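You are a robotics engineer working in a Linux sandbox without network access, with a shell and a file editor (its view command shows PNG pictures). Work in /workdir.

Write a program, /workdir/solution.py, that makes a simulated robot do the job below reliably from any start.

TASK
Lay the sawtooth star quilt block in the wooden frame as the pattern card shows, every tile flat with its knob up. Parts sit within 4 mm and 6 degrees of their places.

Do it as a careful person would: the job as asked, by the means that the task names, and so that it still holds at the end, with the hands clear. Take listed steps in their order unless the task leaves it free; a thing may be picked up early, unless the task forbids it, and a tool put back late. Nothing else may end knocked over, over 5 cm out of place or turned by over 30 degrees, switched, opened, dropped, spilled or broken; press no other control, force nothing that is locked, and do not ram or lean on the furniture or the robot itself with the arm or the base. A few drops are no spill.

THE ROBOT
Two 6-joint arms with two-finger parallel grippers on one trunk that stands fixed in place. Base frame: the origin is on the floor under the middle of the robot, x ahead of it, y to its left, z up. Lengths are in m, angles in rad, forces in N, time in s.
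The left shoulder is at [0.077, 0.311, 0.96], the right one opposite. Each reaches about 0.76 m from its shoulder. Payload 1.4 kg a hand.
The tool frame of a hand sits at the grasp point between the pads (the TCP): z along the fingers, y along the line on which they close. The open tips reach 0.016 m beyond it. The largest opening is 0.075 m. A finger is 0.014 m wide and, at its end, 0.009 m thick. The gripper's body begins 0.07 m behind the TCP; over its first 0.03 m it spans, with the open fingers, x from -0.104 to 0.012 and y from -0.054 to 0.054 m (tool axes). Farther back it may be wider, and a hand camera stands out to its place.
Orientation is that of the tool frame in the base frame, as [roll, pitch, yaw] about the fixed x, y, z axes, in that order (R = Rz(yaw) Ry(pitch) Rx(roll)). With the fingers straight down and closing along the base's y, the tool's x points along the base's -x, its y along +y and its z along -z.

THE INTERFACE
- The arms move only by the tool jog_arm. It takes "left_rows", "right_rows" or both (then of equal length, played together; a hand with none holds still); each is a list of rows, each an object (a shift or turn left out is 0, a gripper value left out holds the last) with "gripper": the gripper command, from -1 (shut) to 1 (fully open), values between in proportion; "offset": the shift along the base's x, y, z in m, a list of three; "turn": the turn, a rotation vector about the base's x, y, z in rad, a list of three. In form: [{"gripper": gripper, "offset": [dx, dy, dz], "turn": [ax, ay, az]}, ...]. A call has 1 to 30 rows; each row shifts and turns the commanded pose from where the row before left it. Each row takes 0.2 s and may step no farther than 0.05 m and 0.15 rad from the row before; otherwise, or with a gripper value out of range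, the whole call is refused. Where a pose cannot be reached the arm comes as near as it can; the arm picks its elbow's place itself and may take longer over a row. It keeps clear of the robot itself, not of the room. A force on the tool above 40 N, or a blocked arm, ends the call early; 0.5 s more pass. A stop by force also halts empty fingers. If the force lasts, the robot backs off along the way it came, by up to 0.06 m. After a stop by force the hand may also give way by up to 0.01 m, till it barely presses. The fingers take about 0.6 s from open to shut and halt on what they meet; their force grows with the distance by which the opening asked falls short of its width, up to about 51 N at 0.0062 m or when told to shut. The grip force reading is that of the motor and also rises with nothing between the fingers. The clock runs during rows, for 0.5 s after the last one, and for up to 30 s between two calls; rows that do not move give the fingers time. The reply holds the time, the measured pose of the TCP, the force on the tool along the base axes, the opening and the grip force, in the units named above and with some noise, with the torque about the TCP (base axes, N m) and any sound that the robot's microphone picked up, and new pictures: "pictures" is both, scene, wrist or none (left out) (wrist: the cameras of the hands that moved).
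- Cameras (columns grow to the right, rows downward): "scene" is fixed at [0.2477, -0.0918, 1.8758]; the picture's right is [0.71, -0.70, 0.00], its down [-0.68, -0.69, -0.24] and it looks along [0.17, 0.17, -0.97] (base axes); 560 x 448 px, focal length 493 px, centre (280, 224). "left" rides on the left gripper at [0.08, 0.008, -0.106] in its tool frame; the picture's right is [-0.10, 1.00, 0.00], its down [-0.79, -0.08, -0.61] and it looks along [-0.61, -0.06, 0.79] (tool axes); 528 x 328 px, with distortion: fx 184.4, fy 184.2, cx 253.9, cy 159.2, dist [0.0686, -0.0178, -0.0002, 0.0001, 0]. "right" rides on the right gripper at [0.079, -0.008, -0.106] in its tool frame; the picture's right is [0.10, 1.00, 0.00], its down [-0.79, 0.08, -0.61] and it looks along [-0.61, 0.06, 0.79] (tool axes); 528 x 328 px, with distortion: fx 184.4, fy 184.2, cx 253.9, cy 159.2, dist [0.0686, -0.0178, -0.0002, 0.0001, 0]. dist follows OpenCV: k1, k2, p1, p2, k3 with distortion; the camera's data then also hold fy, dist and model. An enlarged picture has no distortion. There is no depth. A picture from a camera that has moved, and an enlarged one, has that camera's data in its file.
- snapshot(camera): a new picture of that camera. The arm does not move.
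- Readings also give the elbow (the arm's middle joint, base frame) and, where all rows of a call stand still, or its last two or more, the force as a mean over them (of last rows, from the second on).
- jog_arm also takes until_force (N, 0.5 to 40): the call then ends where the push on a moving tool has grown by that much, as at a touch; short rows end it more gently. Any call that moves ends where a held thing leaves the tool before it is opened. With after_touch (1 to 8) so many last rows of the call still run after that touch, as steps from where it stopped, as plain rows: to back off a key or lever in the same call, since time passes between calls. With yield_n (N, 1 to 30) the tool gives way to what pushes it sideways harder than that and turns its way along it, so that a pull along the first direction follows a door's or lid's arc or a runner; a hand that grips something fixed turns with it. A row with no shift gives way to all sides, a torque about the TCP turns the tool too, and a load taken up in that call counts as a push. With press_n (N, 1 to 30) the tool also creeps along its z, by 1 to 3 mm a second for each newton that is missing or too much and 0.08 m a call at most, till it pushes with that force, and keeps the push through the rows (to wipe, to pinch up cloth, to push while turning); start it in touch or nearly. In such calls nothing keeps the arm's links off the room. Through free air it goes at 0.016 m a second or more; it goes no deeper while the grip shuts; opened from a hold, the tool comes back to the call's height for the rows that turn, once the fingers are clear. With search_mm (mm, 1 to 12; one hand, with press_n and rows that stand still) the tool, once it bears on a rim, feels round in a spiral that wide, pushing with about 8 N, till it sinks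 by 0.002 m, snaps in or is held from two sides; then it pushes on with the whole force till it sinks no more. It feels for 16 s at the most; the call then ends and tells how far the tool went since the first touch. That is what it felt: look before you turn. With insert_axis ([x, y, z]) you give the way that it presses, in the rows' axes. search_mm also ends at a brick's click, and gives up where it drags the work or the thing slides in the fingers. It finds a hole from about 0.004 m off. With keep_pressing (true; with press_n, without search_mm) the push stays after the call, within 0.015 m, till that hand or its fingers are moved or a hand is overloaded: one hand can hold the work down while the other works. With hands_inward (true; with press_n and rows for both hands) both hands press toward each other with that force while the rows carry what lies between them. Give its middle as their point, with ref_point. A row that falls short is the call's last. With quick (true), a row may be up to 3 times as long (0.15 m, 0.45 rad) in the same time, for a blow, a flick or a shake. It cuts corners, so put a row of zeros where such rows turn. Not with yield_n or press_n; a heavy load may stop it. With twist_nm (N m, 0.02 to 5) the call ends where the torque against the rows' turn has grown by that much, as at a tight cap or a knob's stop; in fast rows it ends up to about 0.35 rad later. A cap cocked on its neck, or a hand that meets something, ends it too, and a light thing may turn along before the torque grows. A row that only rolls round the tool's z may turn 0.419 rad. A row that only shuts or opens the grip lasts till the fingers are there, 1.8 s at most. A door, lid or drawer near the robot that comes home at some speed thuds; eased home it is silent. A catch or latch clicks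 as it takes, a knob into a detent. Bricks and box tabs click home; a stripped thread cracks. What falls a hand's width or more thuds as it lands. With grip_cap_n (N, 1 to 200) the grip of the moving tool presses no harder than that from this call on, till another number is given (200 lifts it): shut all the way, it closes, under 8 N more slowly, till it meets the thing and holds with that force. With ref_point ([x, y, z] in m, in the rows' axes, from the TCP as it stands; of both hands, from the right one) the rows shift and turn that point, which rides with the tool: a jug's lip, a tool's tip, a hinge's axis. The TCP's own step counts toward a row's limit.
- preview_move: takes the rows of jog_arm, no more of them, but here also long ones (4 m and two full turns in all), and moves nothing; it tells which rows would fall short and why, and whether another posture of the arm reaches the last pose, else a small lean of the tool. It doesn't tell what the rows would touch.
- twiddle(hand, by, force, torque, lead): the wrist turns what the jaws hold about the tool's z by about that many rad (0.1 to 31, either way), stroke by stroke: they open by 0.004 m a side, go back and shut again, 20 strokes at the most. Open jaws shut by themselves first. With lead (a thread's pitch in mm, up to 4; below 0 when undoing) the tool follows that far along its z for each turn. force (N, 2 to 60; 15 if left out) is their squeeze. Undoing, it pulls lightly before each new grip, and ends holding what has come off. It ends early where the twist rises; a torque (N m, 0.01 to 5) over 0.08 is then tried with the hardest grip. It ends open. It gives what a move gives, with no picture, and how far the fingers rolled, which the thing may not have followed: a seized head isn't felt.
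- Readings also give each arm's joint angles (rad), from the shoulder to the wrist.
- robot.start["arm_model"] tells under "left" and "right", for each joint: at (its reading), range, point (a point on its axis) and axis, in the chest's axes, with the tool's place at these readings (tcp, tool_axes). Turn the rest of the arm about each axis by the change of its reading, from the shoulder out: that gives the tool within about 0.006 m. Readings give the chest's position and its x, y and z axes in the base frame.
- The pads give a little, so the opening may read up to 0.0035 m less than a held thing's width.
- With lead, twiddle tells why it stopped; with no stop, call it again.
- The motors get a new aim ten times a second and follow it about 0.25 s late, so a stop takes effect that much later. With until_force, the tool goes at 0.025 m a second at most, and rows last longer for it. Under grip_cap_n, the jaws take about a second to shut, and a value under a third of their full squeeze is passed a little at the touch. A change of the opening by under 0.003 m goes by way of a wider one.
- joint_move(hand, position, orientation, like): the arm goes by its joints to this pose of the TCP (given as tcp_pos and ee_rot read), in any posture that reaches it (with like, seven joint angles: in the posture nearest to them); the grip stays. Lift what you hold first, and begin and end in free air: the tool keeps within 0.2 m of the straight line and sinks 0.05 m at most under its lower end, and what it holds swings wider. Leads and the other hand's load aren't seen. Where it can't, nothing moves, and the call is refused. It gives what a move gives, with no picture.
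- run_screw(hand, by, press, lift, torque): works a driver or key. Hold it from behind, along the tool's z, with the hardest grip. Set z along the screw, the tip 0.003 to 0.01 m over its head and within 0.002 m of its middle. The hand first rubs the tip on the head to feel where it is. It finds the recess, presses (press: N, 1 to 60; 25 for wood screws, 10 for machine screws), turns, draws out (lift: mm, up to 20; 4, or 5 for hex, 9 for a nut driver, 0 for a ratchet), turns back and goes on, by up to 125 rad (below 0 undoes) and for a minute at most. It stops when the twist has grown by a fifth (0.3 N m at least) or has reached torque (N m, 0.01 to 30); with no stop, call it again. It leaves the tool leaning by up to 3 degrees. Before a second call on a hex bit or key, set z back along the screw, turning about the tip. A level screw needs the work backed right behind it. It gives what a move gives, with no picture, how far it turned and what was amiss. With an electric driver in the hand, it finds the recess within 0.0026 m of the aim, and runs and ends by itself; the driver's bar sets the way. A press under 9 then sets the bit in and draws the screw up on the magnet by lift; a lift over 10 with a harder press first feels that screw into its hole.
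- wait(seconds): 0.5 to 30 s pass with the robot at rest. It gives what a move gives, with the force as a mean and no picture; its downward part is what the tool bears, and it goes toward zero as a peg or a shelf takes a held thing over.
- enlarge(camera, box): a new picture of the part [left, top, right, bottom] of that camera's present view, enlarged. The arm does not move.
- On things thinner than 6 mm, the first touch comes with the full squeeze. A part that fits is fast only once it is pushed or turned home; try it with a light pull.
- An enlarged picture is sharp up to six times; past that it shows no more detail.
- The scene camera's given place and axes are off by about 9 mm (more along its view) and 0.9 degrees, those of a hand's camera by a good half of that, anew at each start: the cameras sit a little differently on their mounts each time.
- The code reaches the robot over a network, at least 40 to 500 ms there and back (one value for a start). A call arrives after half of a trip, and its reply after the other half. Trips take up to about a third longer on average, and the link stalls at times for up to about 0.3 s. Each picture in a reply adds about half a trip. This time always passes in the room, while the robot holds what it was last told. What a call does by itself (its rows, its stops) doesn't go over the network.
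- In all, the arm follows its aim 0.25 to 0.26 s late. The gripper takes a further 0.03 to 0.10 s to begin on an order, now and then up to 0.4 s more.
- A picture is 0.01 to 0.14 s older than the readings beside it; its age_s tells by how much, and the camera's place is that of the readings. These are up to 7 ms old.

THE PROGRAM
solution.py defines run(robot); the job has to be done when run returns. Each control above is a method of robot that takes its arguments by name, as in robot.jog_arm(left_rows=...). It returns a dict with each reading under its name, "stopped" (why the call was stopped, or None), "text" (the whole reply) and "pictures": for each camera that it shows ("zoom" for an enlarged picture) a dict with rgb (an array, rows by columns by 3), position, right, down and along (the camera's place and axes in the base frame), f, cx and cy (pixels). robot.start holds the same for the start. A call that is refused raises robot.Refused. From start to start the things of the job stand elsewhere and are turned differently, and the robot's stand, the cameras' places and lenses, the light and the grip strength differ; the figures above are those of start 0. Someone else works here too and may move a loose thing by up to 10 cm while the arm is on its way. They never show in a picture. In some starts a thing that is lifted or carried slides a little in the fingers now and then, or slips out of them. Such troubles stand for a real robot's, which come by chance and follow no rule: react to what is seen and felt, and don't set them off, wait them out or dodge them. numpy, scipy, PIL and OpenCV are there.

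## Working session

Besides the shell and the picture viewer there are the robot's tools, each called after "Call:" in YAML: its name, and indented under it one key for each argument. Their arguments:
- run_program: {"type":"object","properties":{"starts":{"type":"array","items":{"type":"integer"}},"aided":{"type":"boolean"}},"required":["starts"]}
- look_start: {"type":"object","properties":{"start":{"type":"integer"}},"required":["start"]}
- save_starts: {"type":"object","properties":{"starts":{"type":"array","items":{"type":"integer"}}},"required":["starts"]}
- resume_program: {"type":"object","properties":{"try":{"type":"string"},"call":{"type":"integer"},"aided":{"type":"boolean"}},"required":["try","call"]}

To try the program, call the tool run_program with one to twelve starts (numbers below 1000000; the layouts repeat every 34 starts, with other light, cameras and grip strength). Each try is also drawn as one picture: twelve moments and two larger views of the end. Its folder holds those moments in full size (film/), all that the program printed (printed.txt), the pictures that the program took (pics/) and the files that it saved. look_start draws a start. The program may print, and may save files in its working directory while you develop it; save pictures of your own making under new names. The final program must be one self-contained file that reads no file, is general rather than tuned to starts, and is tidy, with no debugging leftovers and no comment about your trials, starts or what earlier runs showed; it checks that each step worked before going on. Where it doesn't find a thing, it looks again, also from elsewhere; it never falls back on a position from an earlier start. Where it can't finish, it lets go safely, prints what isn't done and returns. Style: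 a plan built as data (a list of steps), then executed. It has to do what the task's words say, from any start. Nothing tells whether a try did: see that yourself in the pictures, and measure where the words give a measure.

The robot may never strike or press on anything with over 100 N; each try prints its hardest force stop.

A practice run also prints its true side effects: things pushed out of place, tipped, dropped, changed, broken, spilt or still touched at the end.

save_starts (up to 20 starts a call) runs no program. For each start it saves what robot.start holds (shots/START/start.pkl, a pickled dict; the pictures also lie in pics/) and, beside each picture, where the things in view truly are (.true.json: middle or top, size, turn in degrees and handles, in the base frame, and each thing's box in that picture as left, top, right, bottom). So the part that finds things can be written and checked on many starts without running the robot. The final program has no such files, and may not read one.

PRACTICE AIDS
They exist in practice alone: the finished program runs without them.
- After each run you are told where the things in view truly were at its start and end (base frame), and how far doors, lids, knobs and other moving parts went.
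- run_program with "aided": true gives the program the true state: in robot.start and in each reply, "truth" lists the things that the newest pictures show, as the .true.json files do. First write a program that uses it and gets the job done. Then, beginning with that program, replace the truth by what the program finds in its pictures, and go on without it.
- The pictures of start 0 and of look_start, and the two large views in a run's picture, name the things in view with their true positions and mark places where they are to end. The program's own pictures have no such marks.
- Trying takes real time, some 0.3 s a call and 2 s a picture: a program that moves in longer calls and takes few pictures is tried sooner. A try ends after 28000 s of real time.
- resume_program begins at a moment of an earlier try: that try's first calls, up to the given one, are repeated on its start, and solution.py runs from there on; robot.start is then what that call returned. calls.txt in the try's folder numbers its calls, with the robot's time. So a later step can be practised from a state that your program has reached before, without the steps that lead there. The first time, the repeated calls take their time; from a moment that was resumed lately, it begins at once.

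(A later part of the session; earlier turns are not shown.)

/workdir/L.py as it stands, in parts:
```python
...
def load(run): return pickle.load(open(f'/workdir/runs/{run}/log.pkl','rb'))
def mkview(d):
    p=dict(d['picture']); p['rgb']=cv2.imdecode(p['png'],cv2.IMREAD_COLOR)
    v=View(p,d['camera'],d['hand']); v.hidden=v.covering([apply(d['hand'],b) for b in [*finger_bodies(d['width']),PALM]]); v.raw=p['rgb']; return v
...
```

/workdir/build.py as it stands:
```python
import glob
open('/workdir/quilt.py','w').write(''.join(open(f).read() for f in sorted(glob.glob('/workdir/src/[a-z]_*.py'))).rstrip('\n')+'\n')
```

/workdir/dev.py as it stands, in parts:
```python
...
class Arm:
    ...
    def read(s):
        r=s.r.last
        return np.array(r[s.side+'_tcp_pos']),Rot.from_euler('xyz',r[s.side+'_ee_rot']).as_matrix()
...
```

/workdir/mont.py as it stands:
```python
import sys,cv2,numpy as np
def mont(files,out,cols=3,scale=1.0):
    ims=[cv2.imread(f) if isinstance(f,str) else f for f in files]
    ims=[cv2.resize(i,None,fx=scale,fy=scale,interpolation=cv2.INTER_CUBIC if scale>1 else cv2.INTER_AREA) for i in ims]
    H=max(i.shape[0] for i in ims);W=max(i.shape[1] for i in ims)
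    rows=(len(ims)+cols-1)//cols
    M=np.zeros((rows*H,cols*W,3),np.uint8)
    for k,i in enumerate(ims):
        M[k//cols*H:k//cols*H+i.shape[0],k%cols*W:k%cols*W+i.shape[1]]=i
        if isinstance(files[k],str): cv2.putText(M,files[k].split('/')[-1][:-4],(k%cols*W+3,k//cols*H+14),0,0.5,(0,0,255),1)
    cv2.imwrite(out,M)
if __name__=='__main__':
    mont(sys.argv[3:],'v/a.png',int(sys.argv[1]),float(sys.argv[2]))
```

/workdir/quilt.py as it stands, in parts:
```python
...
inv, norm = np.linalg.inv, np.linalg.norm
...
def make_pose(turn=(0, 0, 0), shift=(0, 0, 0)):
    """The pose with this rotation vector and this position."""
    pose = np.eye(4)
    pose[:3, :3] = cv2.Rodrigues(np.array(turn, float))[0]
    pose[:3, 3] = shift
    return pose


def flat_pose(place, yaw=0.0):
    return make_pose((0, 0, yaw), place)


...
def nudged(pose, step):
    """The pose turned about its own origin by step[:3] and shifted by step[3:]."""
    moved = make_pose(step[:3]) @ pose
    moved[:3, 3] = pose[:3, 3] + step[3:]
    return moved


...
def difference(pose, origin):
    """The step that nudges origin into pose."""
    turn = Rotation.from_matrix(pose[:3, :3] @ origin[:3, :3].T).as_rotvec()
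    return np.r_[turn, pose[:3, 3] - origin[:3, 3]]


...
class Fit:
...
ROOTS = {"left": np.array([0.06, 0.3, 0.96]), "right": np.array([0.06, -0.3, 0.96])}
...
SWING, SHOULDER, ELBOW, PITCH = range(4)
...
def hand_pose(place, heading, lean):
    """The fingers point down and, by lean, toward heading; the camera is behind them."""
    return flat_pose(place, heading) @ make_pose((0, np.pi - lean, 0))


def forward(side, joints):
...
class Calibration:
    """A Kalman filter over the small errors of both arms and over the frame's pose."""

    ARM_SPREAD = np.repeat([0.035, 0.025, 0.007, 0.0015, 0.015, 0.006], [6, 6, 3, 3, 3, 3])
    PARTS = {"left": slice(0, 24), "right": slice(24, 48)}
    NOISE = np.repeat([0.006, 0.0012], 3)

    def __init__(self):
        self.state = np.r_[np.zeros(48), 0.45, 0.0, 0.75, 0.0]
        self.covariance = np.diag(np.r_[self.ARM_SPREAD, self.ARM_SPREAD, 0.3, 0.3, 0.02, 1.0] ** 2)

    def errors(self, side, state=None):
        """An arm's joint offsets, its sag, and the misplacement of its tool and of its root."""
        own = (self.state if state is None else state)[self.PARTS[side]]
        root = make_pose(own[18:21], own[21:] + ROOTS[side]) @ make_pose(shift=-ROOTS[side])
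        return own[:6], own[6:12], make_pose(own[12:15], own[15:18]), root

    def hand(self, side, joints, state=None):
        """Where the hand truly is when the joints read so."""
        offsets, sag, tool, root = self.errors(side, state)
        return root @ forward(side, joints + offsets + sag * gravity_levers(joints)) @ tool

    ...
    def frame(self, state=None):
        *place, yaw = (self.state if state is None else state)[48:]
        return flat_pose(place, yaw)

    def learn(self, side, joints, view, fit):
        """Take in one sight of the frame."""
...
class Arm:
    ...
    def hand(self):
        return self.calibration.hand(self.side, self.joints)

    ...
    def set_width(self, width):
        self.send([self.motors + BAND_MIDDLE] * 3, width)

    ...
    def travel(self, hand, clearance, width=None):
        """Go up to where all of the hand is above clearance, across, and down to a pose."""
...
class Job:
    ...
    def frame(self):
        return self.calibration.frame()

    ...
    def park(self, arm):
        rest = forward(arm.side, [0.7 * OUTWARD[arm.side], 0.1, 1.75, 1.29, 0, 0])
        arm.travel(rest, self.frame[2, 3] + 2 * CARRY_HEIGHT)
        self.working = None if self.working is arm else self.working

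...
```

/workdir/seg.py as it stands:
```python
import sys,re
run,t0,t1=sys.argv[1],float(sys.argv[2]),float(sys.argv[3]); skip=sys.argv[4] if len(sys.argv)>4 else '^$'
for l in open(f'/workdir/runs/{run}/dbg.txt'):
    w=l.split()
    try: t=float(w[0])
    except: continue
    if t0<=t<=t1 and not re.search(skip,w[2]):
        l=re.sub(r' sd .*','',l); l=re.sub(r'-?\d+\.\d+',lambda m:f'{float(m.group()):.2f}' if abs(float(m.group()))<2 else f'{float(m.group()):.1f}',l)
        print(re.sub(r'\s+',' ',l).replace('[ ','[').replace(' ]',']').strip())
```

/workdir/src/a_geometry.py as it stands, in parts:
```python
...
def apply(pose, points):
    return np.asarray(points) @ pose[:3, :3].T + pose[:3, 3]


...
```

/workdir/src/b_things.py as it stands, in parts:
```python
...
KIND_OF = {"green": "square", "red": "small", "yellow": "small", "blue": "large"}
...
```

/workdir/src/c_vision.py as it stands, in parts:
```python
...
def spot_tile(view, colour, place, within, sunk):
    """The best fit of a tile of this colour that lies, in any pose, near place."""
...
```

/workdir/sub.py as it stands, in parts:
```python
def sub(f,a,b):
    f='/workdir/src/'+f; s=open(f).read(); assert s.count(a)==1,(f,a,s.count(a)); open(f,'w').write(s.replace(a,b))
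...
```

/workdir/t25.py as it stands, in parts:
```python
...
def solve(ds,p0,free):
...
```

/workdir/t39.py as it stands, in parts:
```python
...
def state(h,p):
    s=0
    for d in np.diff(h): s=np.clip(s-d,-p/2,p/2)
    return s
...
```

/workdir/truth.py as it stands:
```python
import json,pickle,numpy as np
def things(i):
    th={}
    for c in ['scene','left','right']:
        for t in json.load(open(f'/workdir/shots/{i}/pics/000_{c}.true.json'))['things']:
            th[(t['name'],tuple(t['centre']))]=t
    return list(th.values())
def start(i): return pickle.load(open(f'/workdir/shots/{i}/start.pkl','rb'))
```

```bash
cd /workdir && for s in 13 23 26 31; do grep -h "DRAG\|MOVED\|end off" runs/016_start$s/dbg.txt | sed 's/  */ /g' | cut -c1-150 | grep -A2 "DRAG side" | grep -v '^--'; done; grep -h " frame" runs/017_start47/dbg.txt | head -9 | cut -c1-120; python3 - <<'E'
import pickle,numpy as np
for s in (47,60,11,5,3,16):
    L=pickle.load(open(f'runs/017_start{s}/log.pkl','rb')); print(s,L['views'][30]['frame'][:3,3].round(4))
E
```

```text
 151.1 v37 DRAG side -0.003 yellow [757.86 138.83 739.83] r 0.716 cost 3.006 0 54.000
 182.9 v40 end off [ 8.33 55.59 17.78 -5.28 8.77 -14.28] [ 0.3 -0.7 1.3]
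 185.5 v42 MOVED -12.146 21.923
 235.2 v54 DRAG side 0.000 blue [ 749.27 -298.9 742.24] r 0.689 cost 2.244 0 48.000
 245.7 v57 end off [ 1.8 20.53 -6.85 -5.42 -2.71 -4.46] [ 4.2 0.4 -0.6]
 248.1 v59 MOVED -9.430 -25.980
 248.1 v59 DRAG side -0.003 red [ 697.65 -127.24 746.7 ] r 0.661 cost 0.984 0 40.000
 259.7 v62 end off [ -0.56 7.96 -14.68 -2.68 -5.59 -0.33] [ 2.2 1.9 -0.1]
 262.1 v64 MOVED -2.289 -18.902
 154.6 v39 DRAG side 0.000 yellow [732.35 155.72 738.04] r 0.688 cost 1.548 0 48.000
 173.6 v42 end off [ 2.4 23.5 5.78 -5.13 3.89 -5.72] [ 3. -1.8 -0.2]
 175.9 v44 MOVED -12.815 26.810
 175.9 v44 DRAG side -0.003 yellow [ 734.9 -202.52 735.88] r 0.682 cost 1.731 0.150 48.000
 199.6 v47 end off [ 8.04 -0.3 0.19 -0.2 0.95 1.38] [ 3.7 0.5 -1.2]
 201.9 v49 MOVED -9.357 -29.920
 239.8 v61 DRAG side 0.000 green [ 685.04 -105.51 747.73] r 0.655 cost 0.898 0.150 45.000
 251.5 v64 end off [ -2.37 19.99 -12.2 -3.42 -4.87 -5.16] [3.3 2.9 0.5]
 253.8 v66 MOVED -5.446 -24.635
 253.8 v66 DRAG side -0.003 green [ 663.44 -289.78 742.93] r 0.604 cost 0.117 0.300 35.000
 268.3 v69 end off [ -1.65 13.32 -10.25 -3.59 -3.77 -1.81] [ 2.6 1.4 -0.6]
 270.6 v71 MOVED -11.981 -28.529
 113.8 v35 DRAG side 0.000 blue [760.81 22.54 747.42] r 0.754 cost inf 0 35.000
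 113.8 v35 DRAG side -0.003 green [ 782.24 -296.93 746.53] r 0.722 cost inf 0 35.000
 113.8 v35 DRAG press 0.012 green [ 782.24 -296.93 746.53] r 0.722 cost inf 0 35.000
 113.8 v35 DRAG press 0.005 yellow [ 754.12 -153.37 745.16] r 0.709 cost 3.156 0 45.000
 144.1 v41 DRAG side 0.000 yellow [ 757.25 -167.49 750.79] r 0.710 cost 3.927 0 48.000
 153.0 v44 end off [-1.3 17.67 -2.27 -5.18 -3.33 -3.45] [ 4. 1.3 -1.5]
 155.1 v46 MOVED -10.463 -27.191
 155.1 v46 DRAG side -0.003 yellow [ 724.06 -448.02 741.27] r 0.680 cost 1.430 0 45.000
 173.8 v49 end off [-0.67 -3.33 -0.35 -0.29 -1.49 4.84] [ 4.2 -1.2 -1.6]
 175.8 v51 MOVED -2.938 21.932
 137.1 v34 DRAG side 0.000 yellow [ 743.19 -413.82 741.07] r 0.693 cost 3.381 0 45.000
 151.3 v37 end off [ 0.76 10.89 5.03 -2.01 2.31 -1.54] [ 4. -1.1 0.1]
 153.5 v39 MOVED -14.580 32.430
 153.5 v39 DRAG side -0.003 green [ 750.76 -336.88 737.05] r 0.692 cost 5.386 0.300 57.000
 170.1 v42 end off [-6.11 15.68 2.15 -3.16 1.56 -3.46] [ 5.1 -1.7 -1.4]
 172.3 v44 MOVED -12.416 31.905
 216.7 v55 DRAG side -0.003 red [704.34 -85.36 745.84] r 0.679 cost 1.522 0 45.000
 232.5 v58 end off [ 2.98 -3.43 -5.43 1.75 -2.82 4.46] [ 2.6 2. -0.1]
 234.6 v60 MOVED 5.261 -12.760
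  10.8 v1 frame 0.986 493 [ 28.32  42.85  13.22  67.18 -74.96 -17.25] sd [3.29 3.09 1.95 0.48 0.36 0.6 ]
  14.2 v2 frame 0.890 474 [ 4.15  9.37 -1.72 -1.27 -5.92  6.09] sd [0.86 1.08 0.84 0.05 0.1  0.09]
  18.1 v3 frame 0.940 497 [-6.29  2.48  6.36  0.07  0.4   3.09] sd [0.89 0.62 0.95 0.1  0.05 0.06]
  21.6 v4 frame 0.950 459 [ 3.12  5.37 -5.06 -1.11  0.79 -0.19] sd [1.02 1.04 0.94 0.06 0.07 0.09]
  31.7 v6 frame 0.988 489 [ -1.15   8.63 -34.81 -16.62  -0.87  -5.88] sd [3.69 2.45 1.65 0.24 0.09 0.3 ]
  36.2 v7 frame 0.957 461 [  0.82 -14.57   1.13   2.86   2.27  -1.17] sd [1.23 0.99 0.84 0.08 0.04 0.09]
  41.4 v8 frame 0.976 461 [ 3.99 -3.34  4.87 -0.68  3.69 -0.24] sd [0.89 1.24 0.78 0.04 0.08 0.08]
  44.8 v9 frame 0.931 451 [-0.42 -4.38 -5.14  0.86 -0.17  1.29] sd [1.1  1.03 0.9  0.08 0.05 0.09]
47 [ 0.5278 -0.0995  0.7492]
60 [ 0.535  -0.111   0.7492]
11 [ 0.4762 -0.1884  0.75  ]
5 [ 0.3632 -0.0959  0.7506]
3 [0.4213 0.0135 0.7448]
16 [ 0.3715 -0.0418  0.7516]
```

```bash
cd /workdir && cat > t48.py <<'E'
from quilt import *
from truth import things
for i in range(34):
    T=things(i); F=[t for t in T if 'frame' in t['name']][0]
    o=[]
    for t in T:
        if 'tile' in t['name']:
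            r=min(norm((np.array(t['centre'])-R)[:2]) for R in ROOTS.values())
            if r>0.66: o.append('%s %.0f (%.0f %.0f %.0f)'%(t['name'][:2],r*1000,*(np.array(t['centre'])*1000)))
    if o: print(i,F['centre'][:2],' | '.join(o))
E
python3 t48.py; python3 seg.py 017_start60 100 1400 '^(frame|tile|pick|choose|unsq|plate|spot)' | cut -c1-110 | awk 'NR<45'
```

```text
1 [0.47, -0.14] la 675 (683 -39 755)
4 [0.42, -0.04] sm 670 (669 -20 752)
9 [0.47, 0.01] la 674 (730 374 752)
13 [0.52, -0.09] la 719 (720 -14 756) | la 706 (766 -283 752) | sm 700 (742 141 752)
14 [0.418, -0.091] sm 666 (657 -4 755)
18 [0.47, -0.04] la 694 (693 -15 752) | sm 680 (740 310 752)
21 [0.47, -0.04] la 677 (678 23 754)
23 [0.52, -0.09] sq 665 (695 -101 760) | sm 693 (747 -211 752) | sm 708 (754 162 752)
24 [0.47, -0.14] sm 688 (711 77 752)
25 [0.47, -0.04] la 674 (729 218 752)
26 [0.52, -0.09] sq 715 (774 -264 752) | la 719 (735 51 752) | sm 714 (751 -120 752) | sm 690 (739 -425 752)
29 [0.47, -0.04] la 714 (771 239 752) | sm 664 (670 -38 758)
30 [0.47, -0.09] sm 663 (688 88 752)
31 [0.52, -0.19] sq 698 (757 -333 752) | sm 701 (750 -421 752) | sm 703 (754 -186 752)
112.3 v32 sweep blue [759.6 23.5 742.8] 1.00 1 left inf
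112.3 v32 sweep yellow [755.5 -153.9 744.6] -1.00 1 left inf
112.3 v32 sweep green [782.3 -297.1 742.6] -1.00 1 left inf
134.8 v33 grasp left 6.9 24.0 [-0.37 1.05 1.08 0.70 -0.02 0.]
146.4 v35 destination False [475.0 69.0 749.2] [-0.46 0.76 1.63 0.45 -0.06 0.10]
150.7 v35 set down [4.1 8.1 2.2 -1.35 0.17 3.3]
153.9 v36 sweep blue [759.6 23.5 742.8] 1.00 1 left inf
153.9 v36 sweep yellow [755.5 -153.9 744.6] -1.00 1 left inf
153.9 v36 sweep green [782.3 -297.1 742.6] -1.00 1 left inf
170.8 v38 grasp right 7.5 40.0 [0.22 1.16 0.97 0.31 0.01 0.01]
179.0 v40 destination False [535.0 -381.0 749.2] [-0.11 0.64 1.99 -0.19 -0.06 0.09]
183.8 v40 set down [3.2 14.3 -3.2 -2.9 0.40 0.50]
187.0 v41 sweep blue [759.6 23.5 742.8] 1.00 1 left inf
187.0 v41 sweep yellow [755.5 -153.9 744.6] -1.00 -1 right 3.2
199.5 v43 grasp right 2.8 56.6 [0.38 1.47 0.71 -0.01 -0.24 -1.39]
221.4 v48 sweep blue [759.6 23.5 742.8] 1.00 1 left inf
221.4 v48 sweep yellow [757. -223.8 745.8] -1.00 -1 right 1.89
226.3 v49 grasp right 2.0 53.6 [0.30 1.41 0.78 0.03 -0.23 -1.38]
235.6 v52 sweep blue [759.6 23.5 742.8] 1.00 1 left inf
235.6 v52 sweep green [782.3 -297.1 742.6] -1.00 -1 right 4.3
242.1 v53 grasp right 4.5 53.5 [0.15 1.49 0.62 0.09 -0.08 -1.49]
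255.0 v56 sweep blue [759.6 23.5 742.8] 1.00 1 left inf
255.0 v56 sweep green [780.3 -365.1 745.5] 1.00 1 left inf
269.9 v57 grasp left 7.8 18.0 [-0.09 1.07 1.03 0.83 -0.04 0.02]
281.6 v59 destination False [505.0 129.0 749.2] [-0.32 0.85 1.46 0.63 -0.03 -0.01]
287.5 v59 set down [-3.5 -1.06 -2.2 -0.09 -0.68 3.2]
290.8 v60 sweep blue [759.6 23.5 742.8] 1.00 1 left inf
290.8 v60 sweep green [780.3 -365.1 745.5] 1.00 1 left inf
303.5 v61 grasp right 7.6 35.0 [0.81 1.14 0.96 0.42 0.01 0.02]
311.9 v63 destination False [445.0 -381.0 749.2] [-0.15 0.44 2.3 -0.18 -0.03 0.07]
322.1 v63 set down [3.1 9.9 -1.22 -1.69 0.32 0.71]
325.4 v64 sweep blue [759.6 23.5 742.8] 1.00 1 left inf
325.4 v64 sweep green [780.3 -365.1 745.5] 1.00 1 left inf
335.9 v65 grasp left 7.3 6.0 [-0.43 1.04 1.08 1.04 -0.02 -0.39]
346.1 v67 destination False [475.0 159.0 749.2] [-0.28 0.91 1.35 0.90 -0.05 0.03]
350.1 v67 set down [-4.1 -0.96 1.24 1.91 -0.45 3.2]
353.3 v68 sweep blue [759.6 23.5 742.8] 1.00 1 left inf
353.3 v68 sweep green [780.3 -365.1 745.5] 1.00 1 left inf
358.0 v69 grasp left 6.4 6.0 [-0.26 0.91 1.34 0.91 -0.04 -0.22]
366.6 v71 destination False [475.0 69.0 749.2] [-0.41 1.07 1.03 1.10 -0.01 -0.65]
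370.6 v71 set down [3.7 1.13 4.3 0.11 0.26 3.1]
373.9 v72 sweep blue [759.6 23.5 742.8] 1.00 1 left inf
373.9 v72 sweep green [780.3 -365.1 745.5] 1.00 1 left inf
378.6 v73 grasp left 7.3 6.0 [-0.43 1.06 1.05 1.06 -0.02 -0.40]
```

```bash
cd /workdir && cat t20.py; python3 t20.py 3 1.0 017_start47:34 017_start47:39 017_start47:40 017_start47:44 017_start47:79 017_start47:85
```

```text
from L import *
import sys
ims=[];logs={}
for a in sys.argv[3:]:
    run,i=a.split(':'); run=run if '_' in run else '009_start'+run
    if run not in logs: logs[run]=load(run)
    ims.append(cv2.resize(img(logs[run]['views'][int(i)],a),None,fx=float(sys.argv[2]),fy=float(sys.argv[2]),interpolation=cv2.INTER_CUBIC))
mont(ims,'v/a.png',int(sys.argv[1]),1)
```

View /workdir/v/a.png

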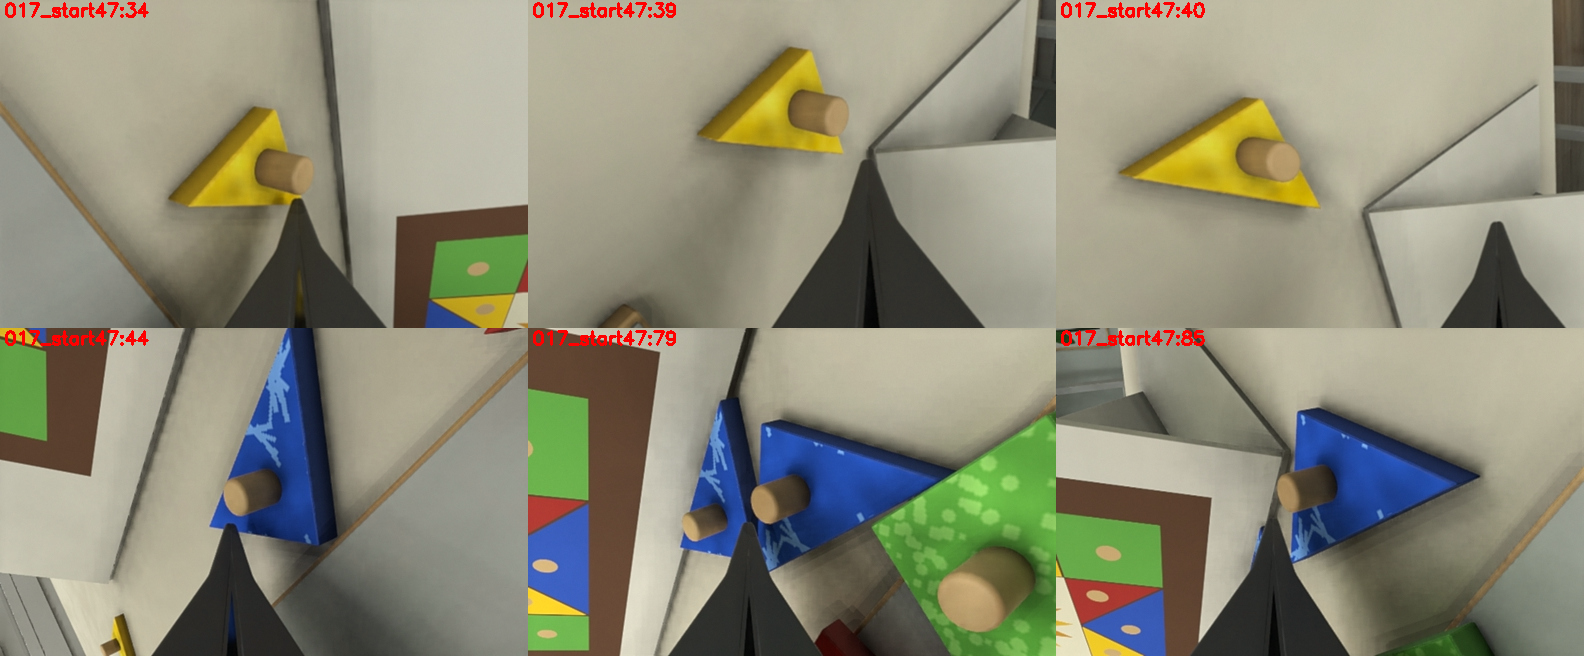

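View /workdir/runs/017_start60/film.png

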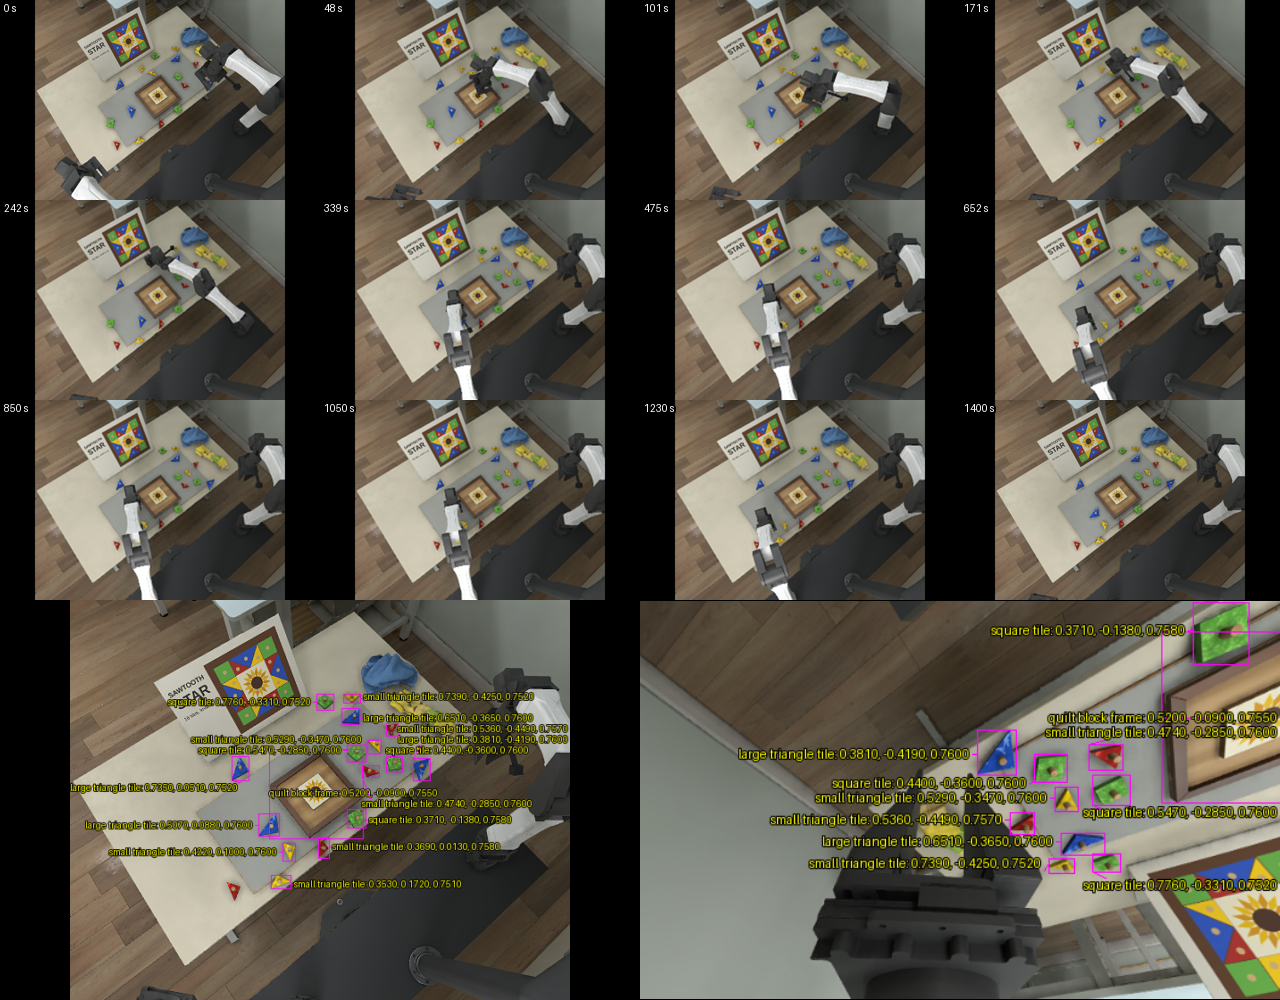

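```bash
cd /workdir && for s in 47 60; do grep -h " grasp " runs/017_start$s/dbg.txt | awk '$6>42' | sed 's/  */ /g' | cut -c1-100 | awk -F'[][]' '{split($2,a," "); if (a[6]<1 && a[6]>-1) print}'; done; grep -h "spot\|card" runs/017_start60/dbg.txt | sed 's/  */ /g' | cut -c1-110 | head -24; python3 - <<'E'
import pickle,numpy as np
np.set_printoptions(precision=3,suppress=True)
L=pickle.load(open('runs/017_start60/log.pkl','rb'))
for i in range(10,33):
    v=L['views'][i]; print(i,v['side'],v['camera'][:3,3],end=' | ')
E
```

```text
 413.2 v78 grasp right 11.505 47.000 [-0.06 1.47 0.43 0.51 0.44 -0.42]
 55.4 v11 card [ 0.91 -0.18 0.87] [-0.9 0.05 0.44] [ 0.43 -0.22 1.07] ['g', 'g', 'g', 'g', 'r', 'r', 'r', 'r',
 60.2 v13 spot red 0.655 141 [458.13 270.69 746.97] 1.444 31.721
 60.2 v13 spot yellow 0.768 125 [394.99 155.31 748.99] 20.347 114.100
 60.2 v14 spot blue 0.775 164 [564.22 78.77 751.81] 0.502 161.209
 60.2 v15 spot green 0.787 133 [586.28 225.16 754.09] 0.847 41.039
 60.2 v16 spot blue 0.850 156 [759.6 23.46 742.82] 0.661 127.101
 81.9 v18 spot yellow 0.763 76 [ 682.67 -186.12 752.06] 2.204 68.065
 81.9 v18 spot yellow 0.753 149 [ 755.54 -153.88 744.64] 0.392 17.846
 96.0 v20 spot green 0.883 153 [ 782.3 -297.1 742.59] 0.822 -5.313
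 100.5 v22 spot green 0.552 120 [ 387.05 -152.12 748.76] 15.909 -10.537
 100.5 v23 spot red 0.834 125 [383.35 -9.81 745.99] 17.643 4.973
 100.5 v24 spot green 0.769 160 [ 553.74 -305.97 748.74] 0.091 93.162
 100.5 v24 spot red 0.818 122 [ 475.38 -290.76 748.94] 0.488 -110.586
 100.5 v25 spot blue 0.875 184 [ 659. -390.64 748.09] 0.206 91.535
 112.3 v27 spot blue 0.724 123 [ 379.56 -438.82 748.25] 13.410 -65.017
 112.3 v28 spot red 0.880 129 [ 545. -467.47 746.25] 10.093 155.609
 112.3 v29 spot yellow 0.161 129 [ 447.93 -641.17 763.7 ] 46.139 92.846
 112.3 v29 spot yellow 0.121 141 [ 524.85 -569.46 760.38] 14.174 -76.491
 112.3 v30 spot yellow 0.223 128 [ 573.16 -600.33 766.99] 57.926 -164.538
 112.3 v31 spot yellow 0.150 116 [ 621.06 -544.48 753.69] 26.313 -178.068
 112.3 v32 spot yellow 0.791 140 [ 724.94 -448.9 740.15] 0.577 -85.951
10 right [ 0.434 -0.224  1.068] | 11 right [ 0.434 -0.224  1.068] | 12 right [0.288 0.014 0.994] | 13 right [0.288 0.014 0.994] | 14 right [0.288 0.014 0.994] | 15 right [0.288 0.014 0.994] | 16 right [0.288 0.014 0.994] | 17 left [0.476 0.215 0.993] | 18 left [0.476 0.215 0.993] | 19 right [ 0.465 -0.186  0.949] | 20 right [ 0.465 -0.186  0.949] | 21 right [ 0.295 -0.189  1.061] | 22 right [ 0.295 -0.189  1.061] | 23 right [ 0.295 -0.189  1.061] | 24 right [ 0.295 -0.189  1.061] | 25 right [ 0.295 -0.189  1.061] | 26 right [ 0.316 -0.381  1.063] | 27 right [ 0.316 -0.381  1.063] | 28 right [ 0.316 -0.381  1.063] | 29 right [ 0.316 -0.381  1.063] | 30 right [ 0.316 -0.381  1.063] | 31 right [ 0.316 -0.381  1.063] | 32 right [ 0.316 -0.381  1.063] | 
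```

```bash
cd /workdir && cat > t49.py <<'E'
import pickle,glob,re,numpy as np
from quilt import *
from truth import things
out={}
for d in sorted(glob.glob('runs/01[5-7]_*')):
    try: L=pickle.load(open(d+'/log.pkl','rb')); V=L['views']
    except Exception as e: continue
    s=int(d.split('start')[1]); F=[t for t in things(s%34) if 'frame' in t['name']][0]
    rows=[]
    for l in open(d+'/dbg.txt'):
        m=re.match(r'\s*[\d.]+ v(\d+) frame ([\d.]+) (\d+) \[(.*?)\] sd \[(.*?)\]',l)
        if m and float(m[2])>0.6 and int(m[3])>100:
            v=V[int(m[1])]; pose=nudged(v['frame'],np.array(m[4].split(),float)/1000)
            rows.append((v['side'],v['q'],inv(v['hand'])@pose,np.array(m[5].split(),float)/1000,int(m[1])))
    out[d[5:]]=(F['centre'][:2],rows[:60])
pickle.dump(out,open('cal.pkl','wb'))
np.set_printoptions(precision=0,suppress=True,linewidth=200)
for k,(c,rows) in out.items():
    t=np.r_[c,0.748]
    print(k,[(s,1000*np.mean([(forward(s,r[1])@r[2])[:3,3]-t for r in rows[:8] if r[0]==s][1:],0)) for s in ROOTS])
E
OMP_NUM_THREADS=1 python3 t49.py | sed 's/array//g'
```

```text
015_start22 [('left', ([-1.,  1., -1.])), ('right', ([ 2., 10.,  2.]))]
016_start13 [('left', ([ 1.,  7., -5.])), ('right', ([ 1.,  0., -0.]))]
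016_start23 [('left', ([-2., -9.,  8.])), ('right', ([7., 8., 4.]))]
016_start26 [('left', ([  0.,  15., -16.])), ('right', ([-0.,  1., -0.]))]
016_start31 [('left', ([ 4., -9.,  7.])), ('right', ([4., 4., 2.]))]
017_start11 [('left', ([ 3., -4.,  3.])), ('right', ([-4., -1., -2.]))]
017_start16 [('left', ([-1.,  3.,  1.])), ('right', ([ 1., -1., -1.]))]
017_start3 [('left', ([ 4., -7.,  3.])), ('right', ([1., 6., 2.]))]
017_start47 [('left', ([ 0.,  7., -5.])), ('right', ([ 1.,  0., -1.]))]
017_start5 [('left', ([ 1.,  4., -1.])), ('right', ([ 2., 12.,  2.]))]
017_start60 [('left', ([  1.,  15., -16.])), ('right', ([ 0.,  2., -1.]))]
```

```bash
cd /workdir && cat > t50.py <<'E'
import pickle,numpy as np
from quilt import *
from scipy.optimize import minimize
np.set_printoptions(precision=1,suppress=True,linewidth=200)
D=pickle.load(open('cal.pkl','rb')); C=Calibration()
data=[]
for k,(c,rows) in D.items():
    x0=np.r_[np.zeros(48),c,0.748,0]
    J=[];E=[];N=[]
    last=None
    for side,q,seen,sd,i in rows:
        if last is not None and side==last[0] and abs(q-last[1]).max()<0.1: continue
        last=(side,q)
        e=difference(C.hand(side,q,x0)@seen,C.frame(x0))
        if abs(e[2])>1: 
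            seen=seen@flat_pose((0,0,0),-round(e[2]/(np.pi/2))*np.pi/2); e=difference(C.hand(side,q,x0)@seen,C.frame(x0))
        miss=lambda s:difference(C.hand(side,q,s)@seen,C.frame(s))
        J.append(np.array([miss(x0+s)-e for s in np.eye(52)*1e-6]).T/1e-6);E.append(e);N.append(4*sd**2)
    data.append((k,np.vstack(J),np.concatenate(E),np.concatenate(N)))
groups=[[0],[1],[2],[3],[4],[5],[7],[8],[9],[12,13,14],[15,16,17],[18,19,20],[21,22,23]]
names='q0 q1 q2 q3 q4 q5 s1 s2 s3 toolR toolT rootR rootT nR nT'.split()
def spread(p):
    s=np.zeros(24)
    for g,v in zip(groups,p): s[g]=v
    return s
def nll(lp):
    p=np.exp(lp); s=spread(p); P=np.r_[s,s,.0005,.0005,.0005,.005]**2; t=0
    for k,J,E,N in data:
        S=J*P@J.T+np.diag(N+np.tile(np.repeat(p[-2:],3)**2,len(E)//6)); L=np.linalg.cholesky(S); z=np.linalg.solve(L,E); t+=.5*z@z+np.log(np.diag(L)).sum()
    return t
def report(p):
    s=spread(p); P=np.r_[s,s,.3,.3,.02,1]**2
    for k,J,E,N in data:
        o=[]
        for n in (48,len(E)):
            S=J[:n]*P@J[:n].T+np.diag(N[:n]+np.tile(np.repeat(p[-2:],3)**2,n//6)); x=-P*(J[:n].T@np.linalg.solve(S,E[:n])); o.append(1000*x[48:])
            if n==48: r=(E+J@x)[48:].reshape(-1,6); pr=1000*np.sqrt((r**2).mean(0)) if len(r) else ''
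        print(k,len(E)//6,*o,'pred',pr)
p0=np.array([.035]*6+[.025]*3+[.007,.0015,.015,.006,.006,.0012])
report(p0); print(nll(np.log(p0)))
r=minimize(nll,np.log(p0),method='L-BFGS-B',options={'maxiter':25},bounds=[(-8,-2)]*15); p=np.exp(r.x)
print(r.fun,dict(zip(names,(1000*p).round(1).tolist()))); report(p)
E
OMP_NUM_THREADS=1 python3 t50.py
```

```text
015_start22 20 [ -6.4 -12.1  -0.8 -21.9] [ -5.3 -12.3  -0.6 -22.9] pred [4.4 2.9 3.  1.4 1.2 1.6]
016_start13 8 [  7.8 -10.2  -0.6 -22.3] [  7.8 -10.2  -0.6 -22.3] pred 
016_start23 8 [ -9.9  -3.   -5.9 -10.1] [ -9.9  -3.   -5.9 -10.1] pred 
016_start26 8 [ 16.  -20.2   5.5 -47.7] [ 16.  -20.2   5.5 -47.7] pred 
016_start31 8 [-5.9 -5.2 -2.4 -8.6] [-5.9 -5.2 -2.4 -8.6] pred 
017_start11 22 [6.2 1.9 1.9 9.1] [ 6.7  2.9 -2.8  8.5] pred [3.2 6.2 3.8 2.6 1.  1.3]
017_start16 22 [ 1.3 -1.9  4.  -7.6] [ 3.7 -0.7  0.8 -6.1] pred [2.1 2.3 4.8 1.4 1.8 0.8]
017_start3 23 [ 1.3  3.1 -3.  23.5] [-2.4  1.9 -1.4 10.3] pred [3.6 2.7 4.7 1.7 1.1 1.2]
017_start47 8 [  7.7 -10.    1.4 -23.3] [  7.7 -10.    1.4 -23.3] pred 
017_start5 23 [ -6.7  -7.1   2.3 -19.3] [ -4.5  -6.    0.8 -15.8] pred [2.6 2.2 2.4 1.1 1.2 1.2]
017_start60 8 [ 15.1 -22.2   0.2 -40.4] [ 15.1 -22.2   0.2 -40.4] pred 
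-4826.423561703438
-5104.619978582055 {'q0': 0.3, 'q1': 0.5, 'q2': 0.4, 'q3': 41.9, 'q4': 22.9, 'q5': 37.4, 's1': 3.8, 's2': 16.6, 's3': 52.3, 'toolR': 3.7, 'toolT': 0.3, 'rootR': 8.0, 'rootT': 7.4, 'nR': 1.5, 'nT': 0.8}
015_start22 20 [-2.6 -4.3  0.5 -2.4] [-3.2 -4.4 -0.7 -5.7] pred [2.9 2.9 3.2 1.2 1.1 1.7]
016_start13 8 [ 8.2 -2.5 -2.5 -8.5] [ 8.2 -2.5 -2.5 -8.5] pred 
016_start23 8 [-8.1  2.7 -0.6  0.8] [-8.1  2.7 -0.6  0.8] pred 
016_start26 8 [18.3 -1.1 -0.1 -2.2] [18.3 -1.1 -0.1 -2.2] pred 
016_start31 8 [-5.1 -3.4 -0.3 -4.5] [-5.1 -3.4 -0.3 -4.5] pred 
017_start11 22 [ 4.3 -2.6 -1.1 -3.7] [ 4.7 -2.3 -3.5 -3.6] pred [2.2 5.4 3.9 1.8 1.  0.8]
017_start16 22 [ 2.4  0.2  2.3 -2. ] [ 3.8  0.5 -0.2 -2.2] pred [2.1 2.3 4.8 1.2 1.7 0.6]
017_start3 23 [-1.4  0.  -0.4  2.7] [-2.7  0.3 -1.6  2.4] pred [3.  1.8 4.3 1.3 1.1 1. ]
017_start47 8 [  8.7  -2.3  -1.7 -12.1] [  8.7  -2.3  -1.7 -12.1] pred 
017_start5 23 [-3.5 -1.8  1.3 -4.9] [-2.9 -1.4  0.6 -1.4] pred [2.6 2.1 2.3 1.2 1.3 1. ]
017_start60 8 [17.6 -2.2 -3.3  3.7] [17.6 -2.2 -3.3  3.7] pred 
```

```bash
cd /workdir && cat > t51.py <<'E'
exec(open('t50.py').read().split('p0=')[0])
p=np.array([.002,.002,.002,.042,.023,.037,.004,.017,.052,.004,.0005,.008,.0074,.0015,.0008])
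s=spread(p); P=np.r_[s,s,.0005,.0005,.0005,.005]**2
for k,J,E,N in data:
    S=J*P@J.T+np.diag(N+np.tile(np.repeat(p[-2:],3)**2,len(E)//6)); x=-1000*P*(J.T@np.linalg.solve(S,E))
    for o in (0,24): print(k,'LR'[o>0],'q',x[o+3:o+6],'sag',x[o+7:o+10],'toolR',x[o+12:o+15],'rootR',x[o+18:o+21],'rootT',x[o+21:o+24])
E
OMP_NUM_THREADS=1 python3 t51.py
```

```text
015_start22 L q [-17.8   2.    3.8] sag [ 1.5 -8.6 26.5] toolR [-4.1 -1.9 -0.3] rootR [ 11.5 -11.6  -3.4] rootT [-5.1  2.3 -1.6]
015_start22 R q [ 40.7 -24.9 -30. ] sag [  5.6  14.6 -12.7] toolR [ 2.3 -4.  -0.8] rootR [-8.8 -3.9  5.3] rootT [11.   3.8  3.3]
016_start13 L q [-51.  -15.4  15.7] sag [ 2.7 -5.   8.3] toolR [-0.7 -5.3  0.4] rootR [12.  -7.2  3.6] rootT [-14.1   2.2   1.6]
016_start13 R q [ -9.8   5.  -39.9] sag [ 0.6  5.7 36.1] toolR [-1.8 -0.7 -0.5] rootR [ 0.   4.5 -1.9] rootT [-1.8 -0.1  3. ]
016_start23 L q [22.5 16.7 55.4] sag [ 2.1  4.4 20.7] toolR [ 0.5 -3.6  0.7] rootR [10.  -3.2  0.3] rootT [ 3.3 -3.4  0.6]
016_start23 R q [ 52.2  17.9 -23.7] sag [0.6 3.5 9.4] toolR [-4.8 -2.9 -0.3] rootR [-4.7  2.7 -4.3] rootT [12.1 -1.   0.9]
016_start26 L q [-100.4   58.7  -79. ] sag [ -2.4 -10.7  -4.7] toolR [-1.7  1.1 -1.4] rootR [ 3.2 -4.9 -8.4] rootT [-32.9   0.7   1.7]
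016_start26 R q [-2.1 -9.5 -2.4] sag [  0.3   1.7 -17.5] toolR [-2.3 -4.4  0. ] rootR [ 0.6 -2.8 -1.2] rootT [-1.8  1.2 -1.3]
016_start31 L q [ 16.9 -15.5 -43.8] sag [ 2.3  1.1 18.8] toolR [-2.1  1.1 -0.8] rootR [ 9.7 -1.5  4.7] rootT [2.2 3.8 2.5]
016_start31 R q [ 30.  -10.3  10.9] sag [ 0.5  5.2 11.1] toolR [-1.9  3.4  0.3] rootR [ 2.9 -3.6 -0. ] rootT [ 6.5  0.5 -2. ]
017_start11 L q [ -8.1 -19.7   7.2] sag [ 0.8 -5.2 39.4] toolR [2.3 9.1 0.4] rootR [11.5  0.8  2.8] rootT [-0.6  4.4  2.8]
017_start11 R q [-42.4 -10.   19.1] sag [ 0.8 15.9 60.4] toolR [-2.1  2.1  0.6] rootR [-2.  -3.3  4.3] rootT [-8.9 -1.3  3.6]
017_start16 L q [-20.9 -13.9  13.8] sag [-0.8 -1.4 17.6] toolR [-3.3  0.2  0.4] rootR [  8.3 -12.1   2.7] rootT [-5.1  1.8 -2.2]
017_start16 R q [-10.8  22.3 -13.1] sag [-2.5 -2.8 44.2] toolR [-7.1 -1.8  1. ] rootR [-12.1  -2.   -2.3] rootT [-2.  -3.2  2.3]
017_start3 L q [ 16.8 -17.9   6.4] sag [ 2.3  5.5 46.9] toolR [-0.6  5.  -0.9] rootR [ 8.  -0.4  0.3] rootT [4.9 3.4 2. ]
017_start3 R q [ 1.2  7.6 42.8] sag [ 0.2  3.5 45.4] toolR [0.7 2.8 0.4] rootR [-17.4  -9.7  -0.6] rootT [ 0.4 -3.2  1.3]
017_start47 L q [-46.1 -13.9  21.4] sag [  1.7 -11.6 -19.1] toolR [-4.  -5.3  0.5] rootR [10.4 -6.1  6.1] rootT [-15.   1.   0.]
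017_start47 R q [ -9.4   6.5 -44. ] sag [ 0.1  4.7 26.7] toolR [ 0.1  2.3 -0.4] rootR [-1.5  3.1 -1.6] rootT [-1.9 -0.2  2.7]
017_start5 L q [-20.5 -19.4  35.7] sag [0.9 1.7 0.8] toolR [-0.3 -0.2  0.6] rootR [ 5.  -9.8 -1. ] rootT [-3.8  2.3 -0.7]
017_start5 R q [38.4  2.8 -2.6] sag [ 1.2  9.3 42. ] toolR [ 6.2 -1.3  0. ] rootR [-12.8  -7.5  -2.1] rootT [ 9.4 -0.3 -0.4]
017_start60 L q [-104.8   60.8  -98.2] sag [  0.8 -16.6 -10.8] toolR [ 1.  -0.5 -1. ] rootR [  1.9  -0.4 -13.7] rootT [-31.1   4.7   3.9]
017_start60 R q [ -9.5 -10.  -14. ] sag [ 0.3  7.7 35.5] toolR [-1.6  1.6 -0.2] rootR [-2.6  2.  -0.2] rootT [-1.8  0.9  2.7]
```

```bash
cd /workdir && cat > t52.py <<'E'
exec(open('t50.py').read().split('p0=')[0])
import L as LL
from truth import things
p=np.array([.002,.002,.002,.042,.023,.037,.004,.017,.052,.004,.0005,.008,.012,.0015,.0008])
s=spread(p); P=np.r_[s,s,.0005,.0005,.0005,.005]**2
X={}
for k,J,E,N in data:
    S=J*P@J.T+np.diag(N+np.tile(np.repeat(p[-2:],3)**2,len(E)//6)); X[k]=np.r_[-(P*(J.T@np.linalg.solve(S,E)))[:48],0,0,0,0]
BB={'square':(0,0,.012),'small':(.009,.009,.012),'large':(0,.0038,.012)}
for run,i,col,pl in [('017_start47',33,'yellow',(.758,.139,.742)),('016_start13',39,'yellow',(.758,.139,.742)),('017_start47',54,'blue',(.766,-.298,.742)),('017_start60',53,'green',(.782,-.297,.742)),('017_start60',33,'blue',(.564,.079,.75)),('017_start60',57,'green',(.586,.225,.75))]:
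    log=LL.load(run); d=log['views'][i]; v=LL.mkview(d)
    f=spot_tile(v,col,np.array(pl),0.04,False); seen=inv(d['hand'])@f.pose
    c=apply(C.hand(d['side'],d['q'],X[run])@seen,BB[KIND_OF[col]]); raw=apply(forward(d['side'],d['q'])@seen,BB[KIND_OF[col]])
    t=min((np.array(t['centre']) for t in things(int(run.split('start')[1])%34)),key=lambda t:norm(t-c))
    print(run,i,d['side'],'%.2f'%f.support,d['q'],'true',t*1000,'model',1000*(c-t),'raw',1000*(raw-t))
E
OMP_NUM_THREADS=1 python3 t52.py
```

```text
017_start47 33 left 0.80 [-0.33  1.48  0.65  0.06  0.11  1.47] true [742. 141. 752.] model [4.48 2.68 2.71] raw [  8.95  -0.81 -10.82]
016_start13 39 left 0.69 [-0.32  1.49  0.54  0.21  0.1   1.47] true [742. 141. 752.] model [4.56 1.22 2.52] raw [  8.13  -1.62 -10.39]
017_start47 54 right 0.93 [ 0.14  1.51  0.36  0.47 -0.07 -1.45] true [ 766. -283.  752.] model [-0.86  2.5   0.51] raw [-1.18  4.56 -1.8 ]
017_start60 53 right 0.76 [ 0.16  1.46  0.54  0.23 -0.08 -1.48] true [ 774. -264.  752.] model [ 3.29 -6.07  0.7 ] raw [ 5.5  -3.68 -0.82]
017_start60 33 left 0.82 [-0.38  1.03  1.    0.82 -0.01  0.  ] true [540.  95. 760.] model [0.24 3.84 2.21] raw [ 2.22 11.17 -8.04]
017_start60 57 left 0.77 [-0.11  1.05  0.94  0.96 -0.02  0.01] true [557. 247. 760.] model [-1.08  5.77  1.17] raw [-0.83  3.75 -6.61]
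```

```bash
cd /workdir && python3 - <<'E'
from sub import *
sub('d_arm.py','''    ARM_SPREAD = np.repeat([0.035, 0.025, 0.007, 0.0015, 0.015, 0.006], [6, 6, 3, 3, 3, 3])
''','''    ARM_SPREAD = np.r_[0.004, 0.004, 0.004, 0.045, 0.025, 0.04, 0, 0.005, 0.017, 0.045, 0, 0,
                       np.repeat([0.004, 0.0005, 0.009, 0.003], 3)]
''')
sub('d_arm.py','NOISE = np.repeat([0.006, 0.0012], 3)','NOISE = np.repeat([0.003, 0.001], 3)')
sub('d_arm.py','''        """An arm's joint offsets, its sag, and the misplacement of its tool and of its root."""
        own = (self.state if state is None else state)[self.PARTS[side]]
        root = make_pose(own[18:21], own[21:] + ROOTS[side]) @ make_pose(shift=-ROOTS[side])
''','''        """An arm's joint offsets, its sag, and the misplacement of its tool and of its root.

        The fingertips' place is read truer than their direction, so the root's place makes up for the wrist's pitch."""
        own = (self.state if state is None else state)[self.PARTS[side]]
        shift = own[21:] + (0.29 * own[PITCH], 0, 0)
        root = make_pose(own[18:21], ROOTS[side] + shift) @ make_pose(shift=-ROOTS[side])
''')
E
python3 build.py; cat > t53.py <<'E'
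import pickle
from quilt import *
np.set_printoptions(precision=1,suppress=True,linewidth=200)
D=pickle.load(open('cal.pkl','rb'))
class V: hand=np.eye(4)
for k,(c,rows) in D.items():
    C=Calibration(); o=[]; res=[]; last=None
    for n,(side,q,seen,sd,i) in enumerate(rows):
        e=difference(C.hand(side,q)@seen,C.frame())
        if n>=8 and abs(q-last).max()>0.1: res.append(e)
        last=q
        C.learn(side,q,V,Fit(seen,1,1,np.diag(1/sd**2)))
        if n in (7,len(rows)-1): o.append(1000*(C.state[48:]-np.r_[c,.748,0]))
    print(k,*o,1000*np.sqrt(np.mean(np.square(res),0)) if res else '')
E
OMP_NUM_THREADS=1 python3 t53.py
cp quilt.py solution.py; cat >> solution.py <<'E'


def run(robot):
    import pickle
    job = Job(robot); out = []
    for arm in job.arms: job.park(arm)
    arm = job.arms[1]
    for roll, width in ((0, 0.0), (0, 0.075), (np.pi / 2, 0.0), (-np.pi / 2, 0.0)):
        hand = hand_pose((0.6, -0.1, 1.2), 0.35, np.pi / 2) @ make_pose((0, 0, roll))
        arm.travel(hand, 0.9, width); arm.set_width(width)
        p = robot.snapshot(camera="scene")["pictures"]["scene"]
        c = (apply(arm.hand, (-0.03, 0, -0.09)) - p["position"]) @ np.array([p["right"], p["down"], p["along"]]).T
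        u = c[:2] / c[2] * p["f"] + [p["cx"], p["cy"]]
        z = robot.enlarge(camera="scene", box=[int(u[0] - 110), int(u[1] - 88), int(u[0] + 110), int(u[1] + 88)])["pictures"]["zoom"]
        out.append((z, arm.hand, arm.width))
    pickle.dump(out, open("hand.pkl", "wb"))
E
```

```text
015_start22 [ 2.2 -3.1  0.1 -2.3] [-0.3 -2.3 -1.3  0.9] [2.7 3.  3.  1.8 1.2 1.4]
016_start13 [ 0.3 -0.9 -1.8 -7.7] 
016_start23 [2.8 2.7 0.2 0.3] 
016_start26 [ 3.8  0.1  0.9 -2.2] 
016_start31 [ 2.4 -3.1  0.4 -3. ] 
017_start11 [-1.1 -3.  -1.  -3.2] [-2.6 -4.1 -3.6 -9.6] [2.4 2.8 3.8 0.8 1.1 0.7]
017_start16 [-0.4  0.7  2.   0.4] [-2.   0.  -0.4  0.6] [2.1 2.2 5.9 1.6 1.4 0.6]
017_start3 [ 2.8  0.2 -0.6  5.1] [ 0.5 -0.4 -0.8  2. ] [2.4 2.5 5.2 1.2 1.1 1. ]
017_start47 [  0.5  -0.7  -1.3 -11.6] 
017_start5 [1.2 0.3 2.  4.5] [-1.1 -1.   0.1  2. ] [2.6 2.4 2.7 1.1 1.3 0.9]
017_start60 [ 1.6 -0.8 -3.2  3. ] 
```

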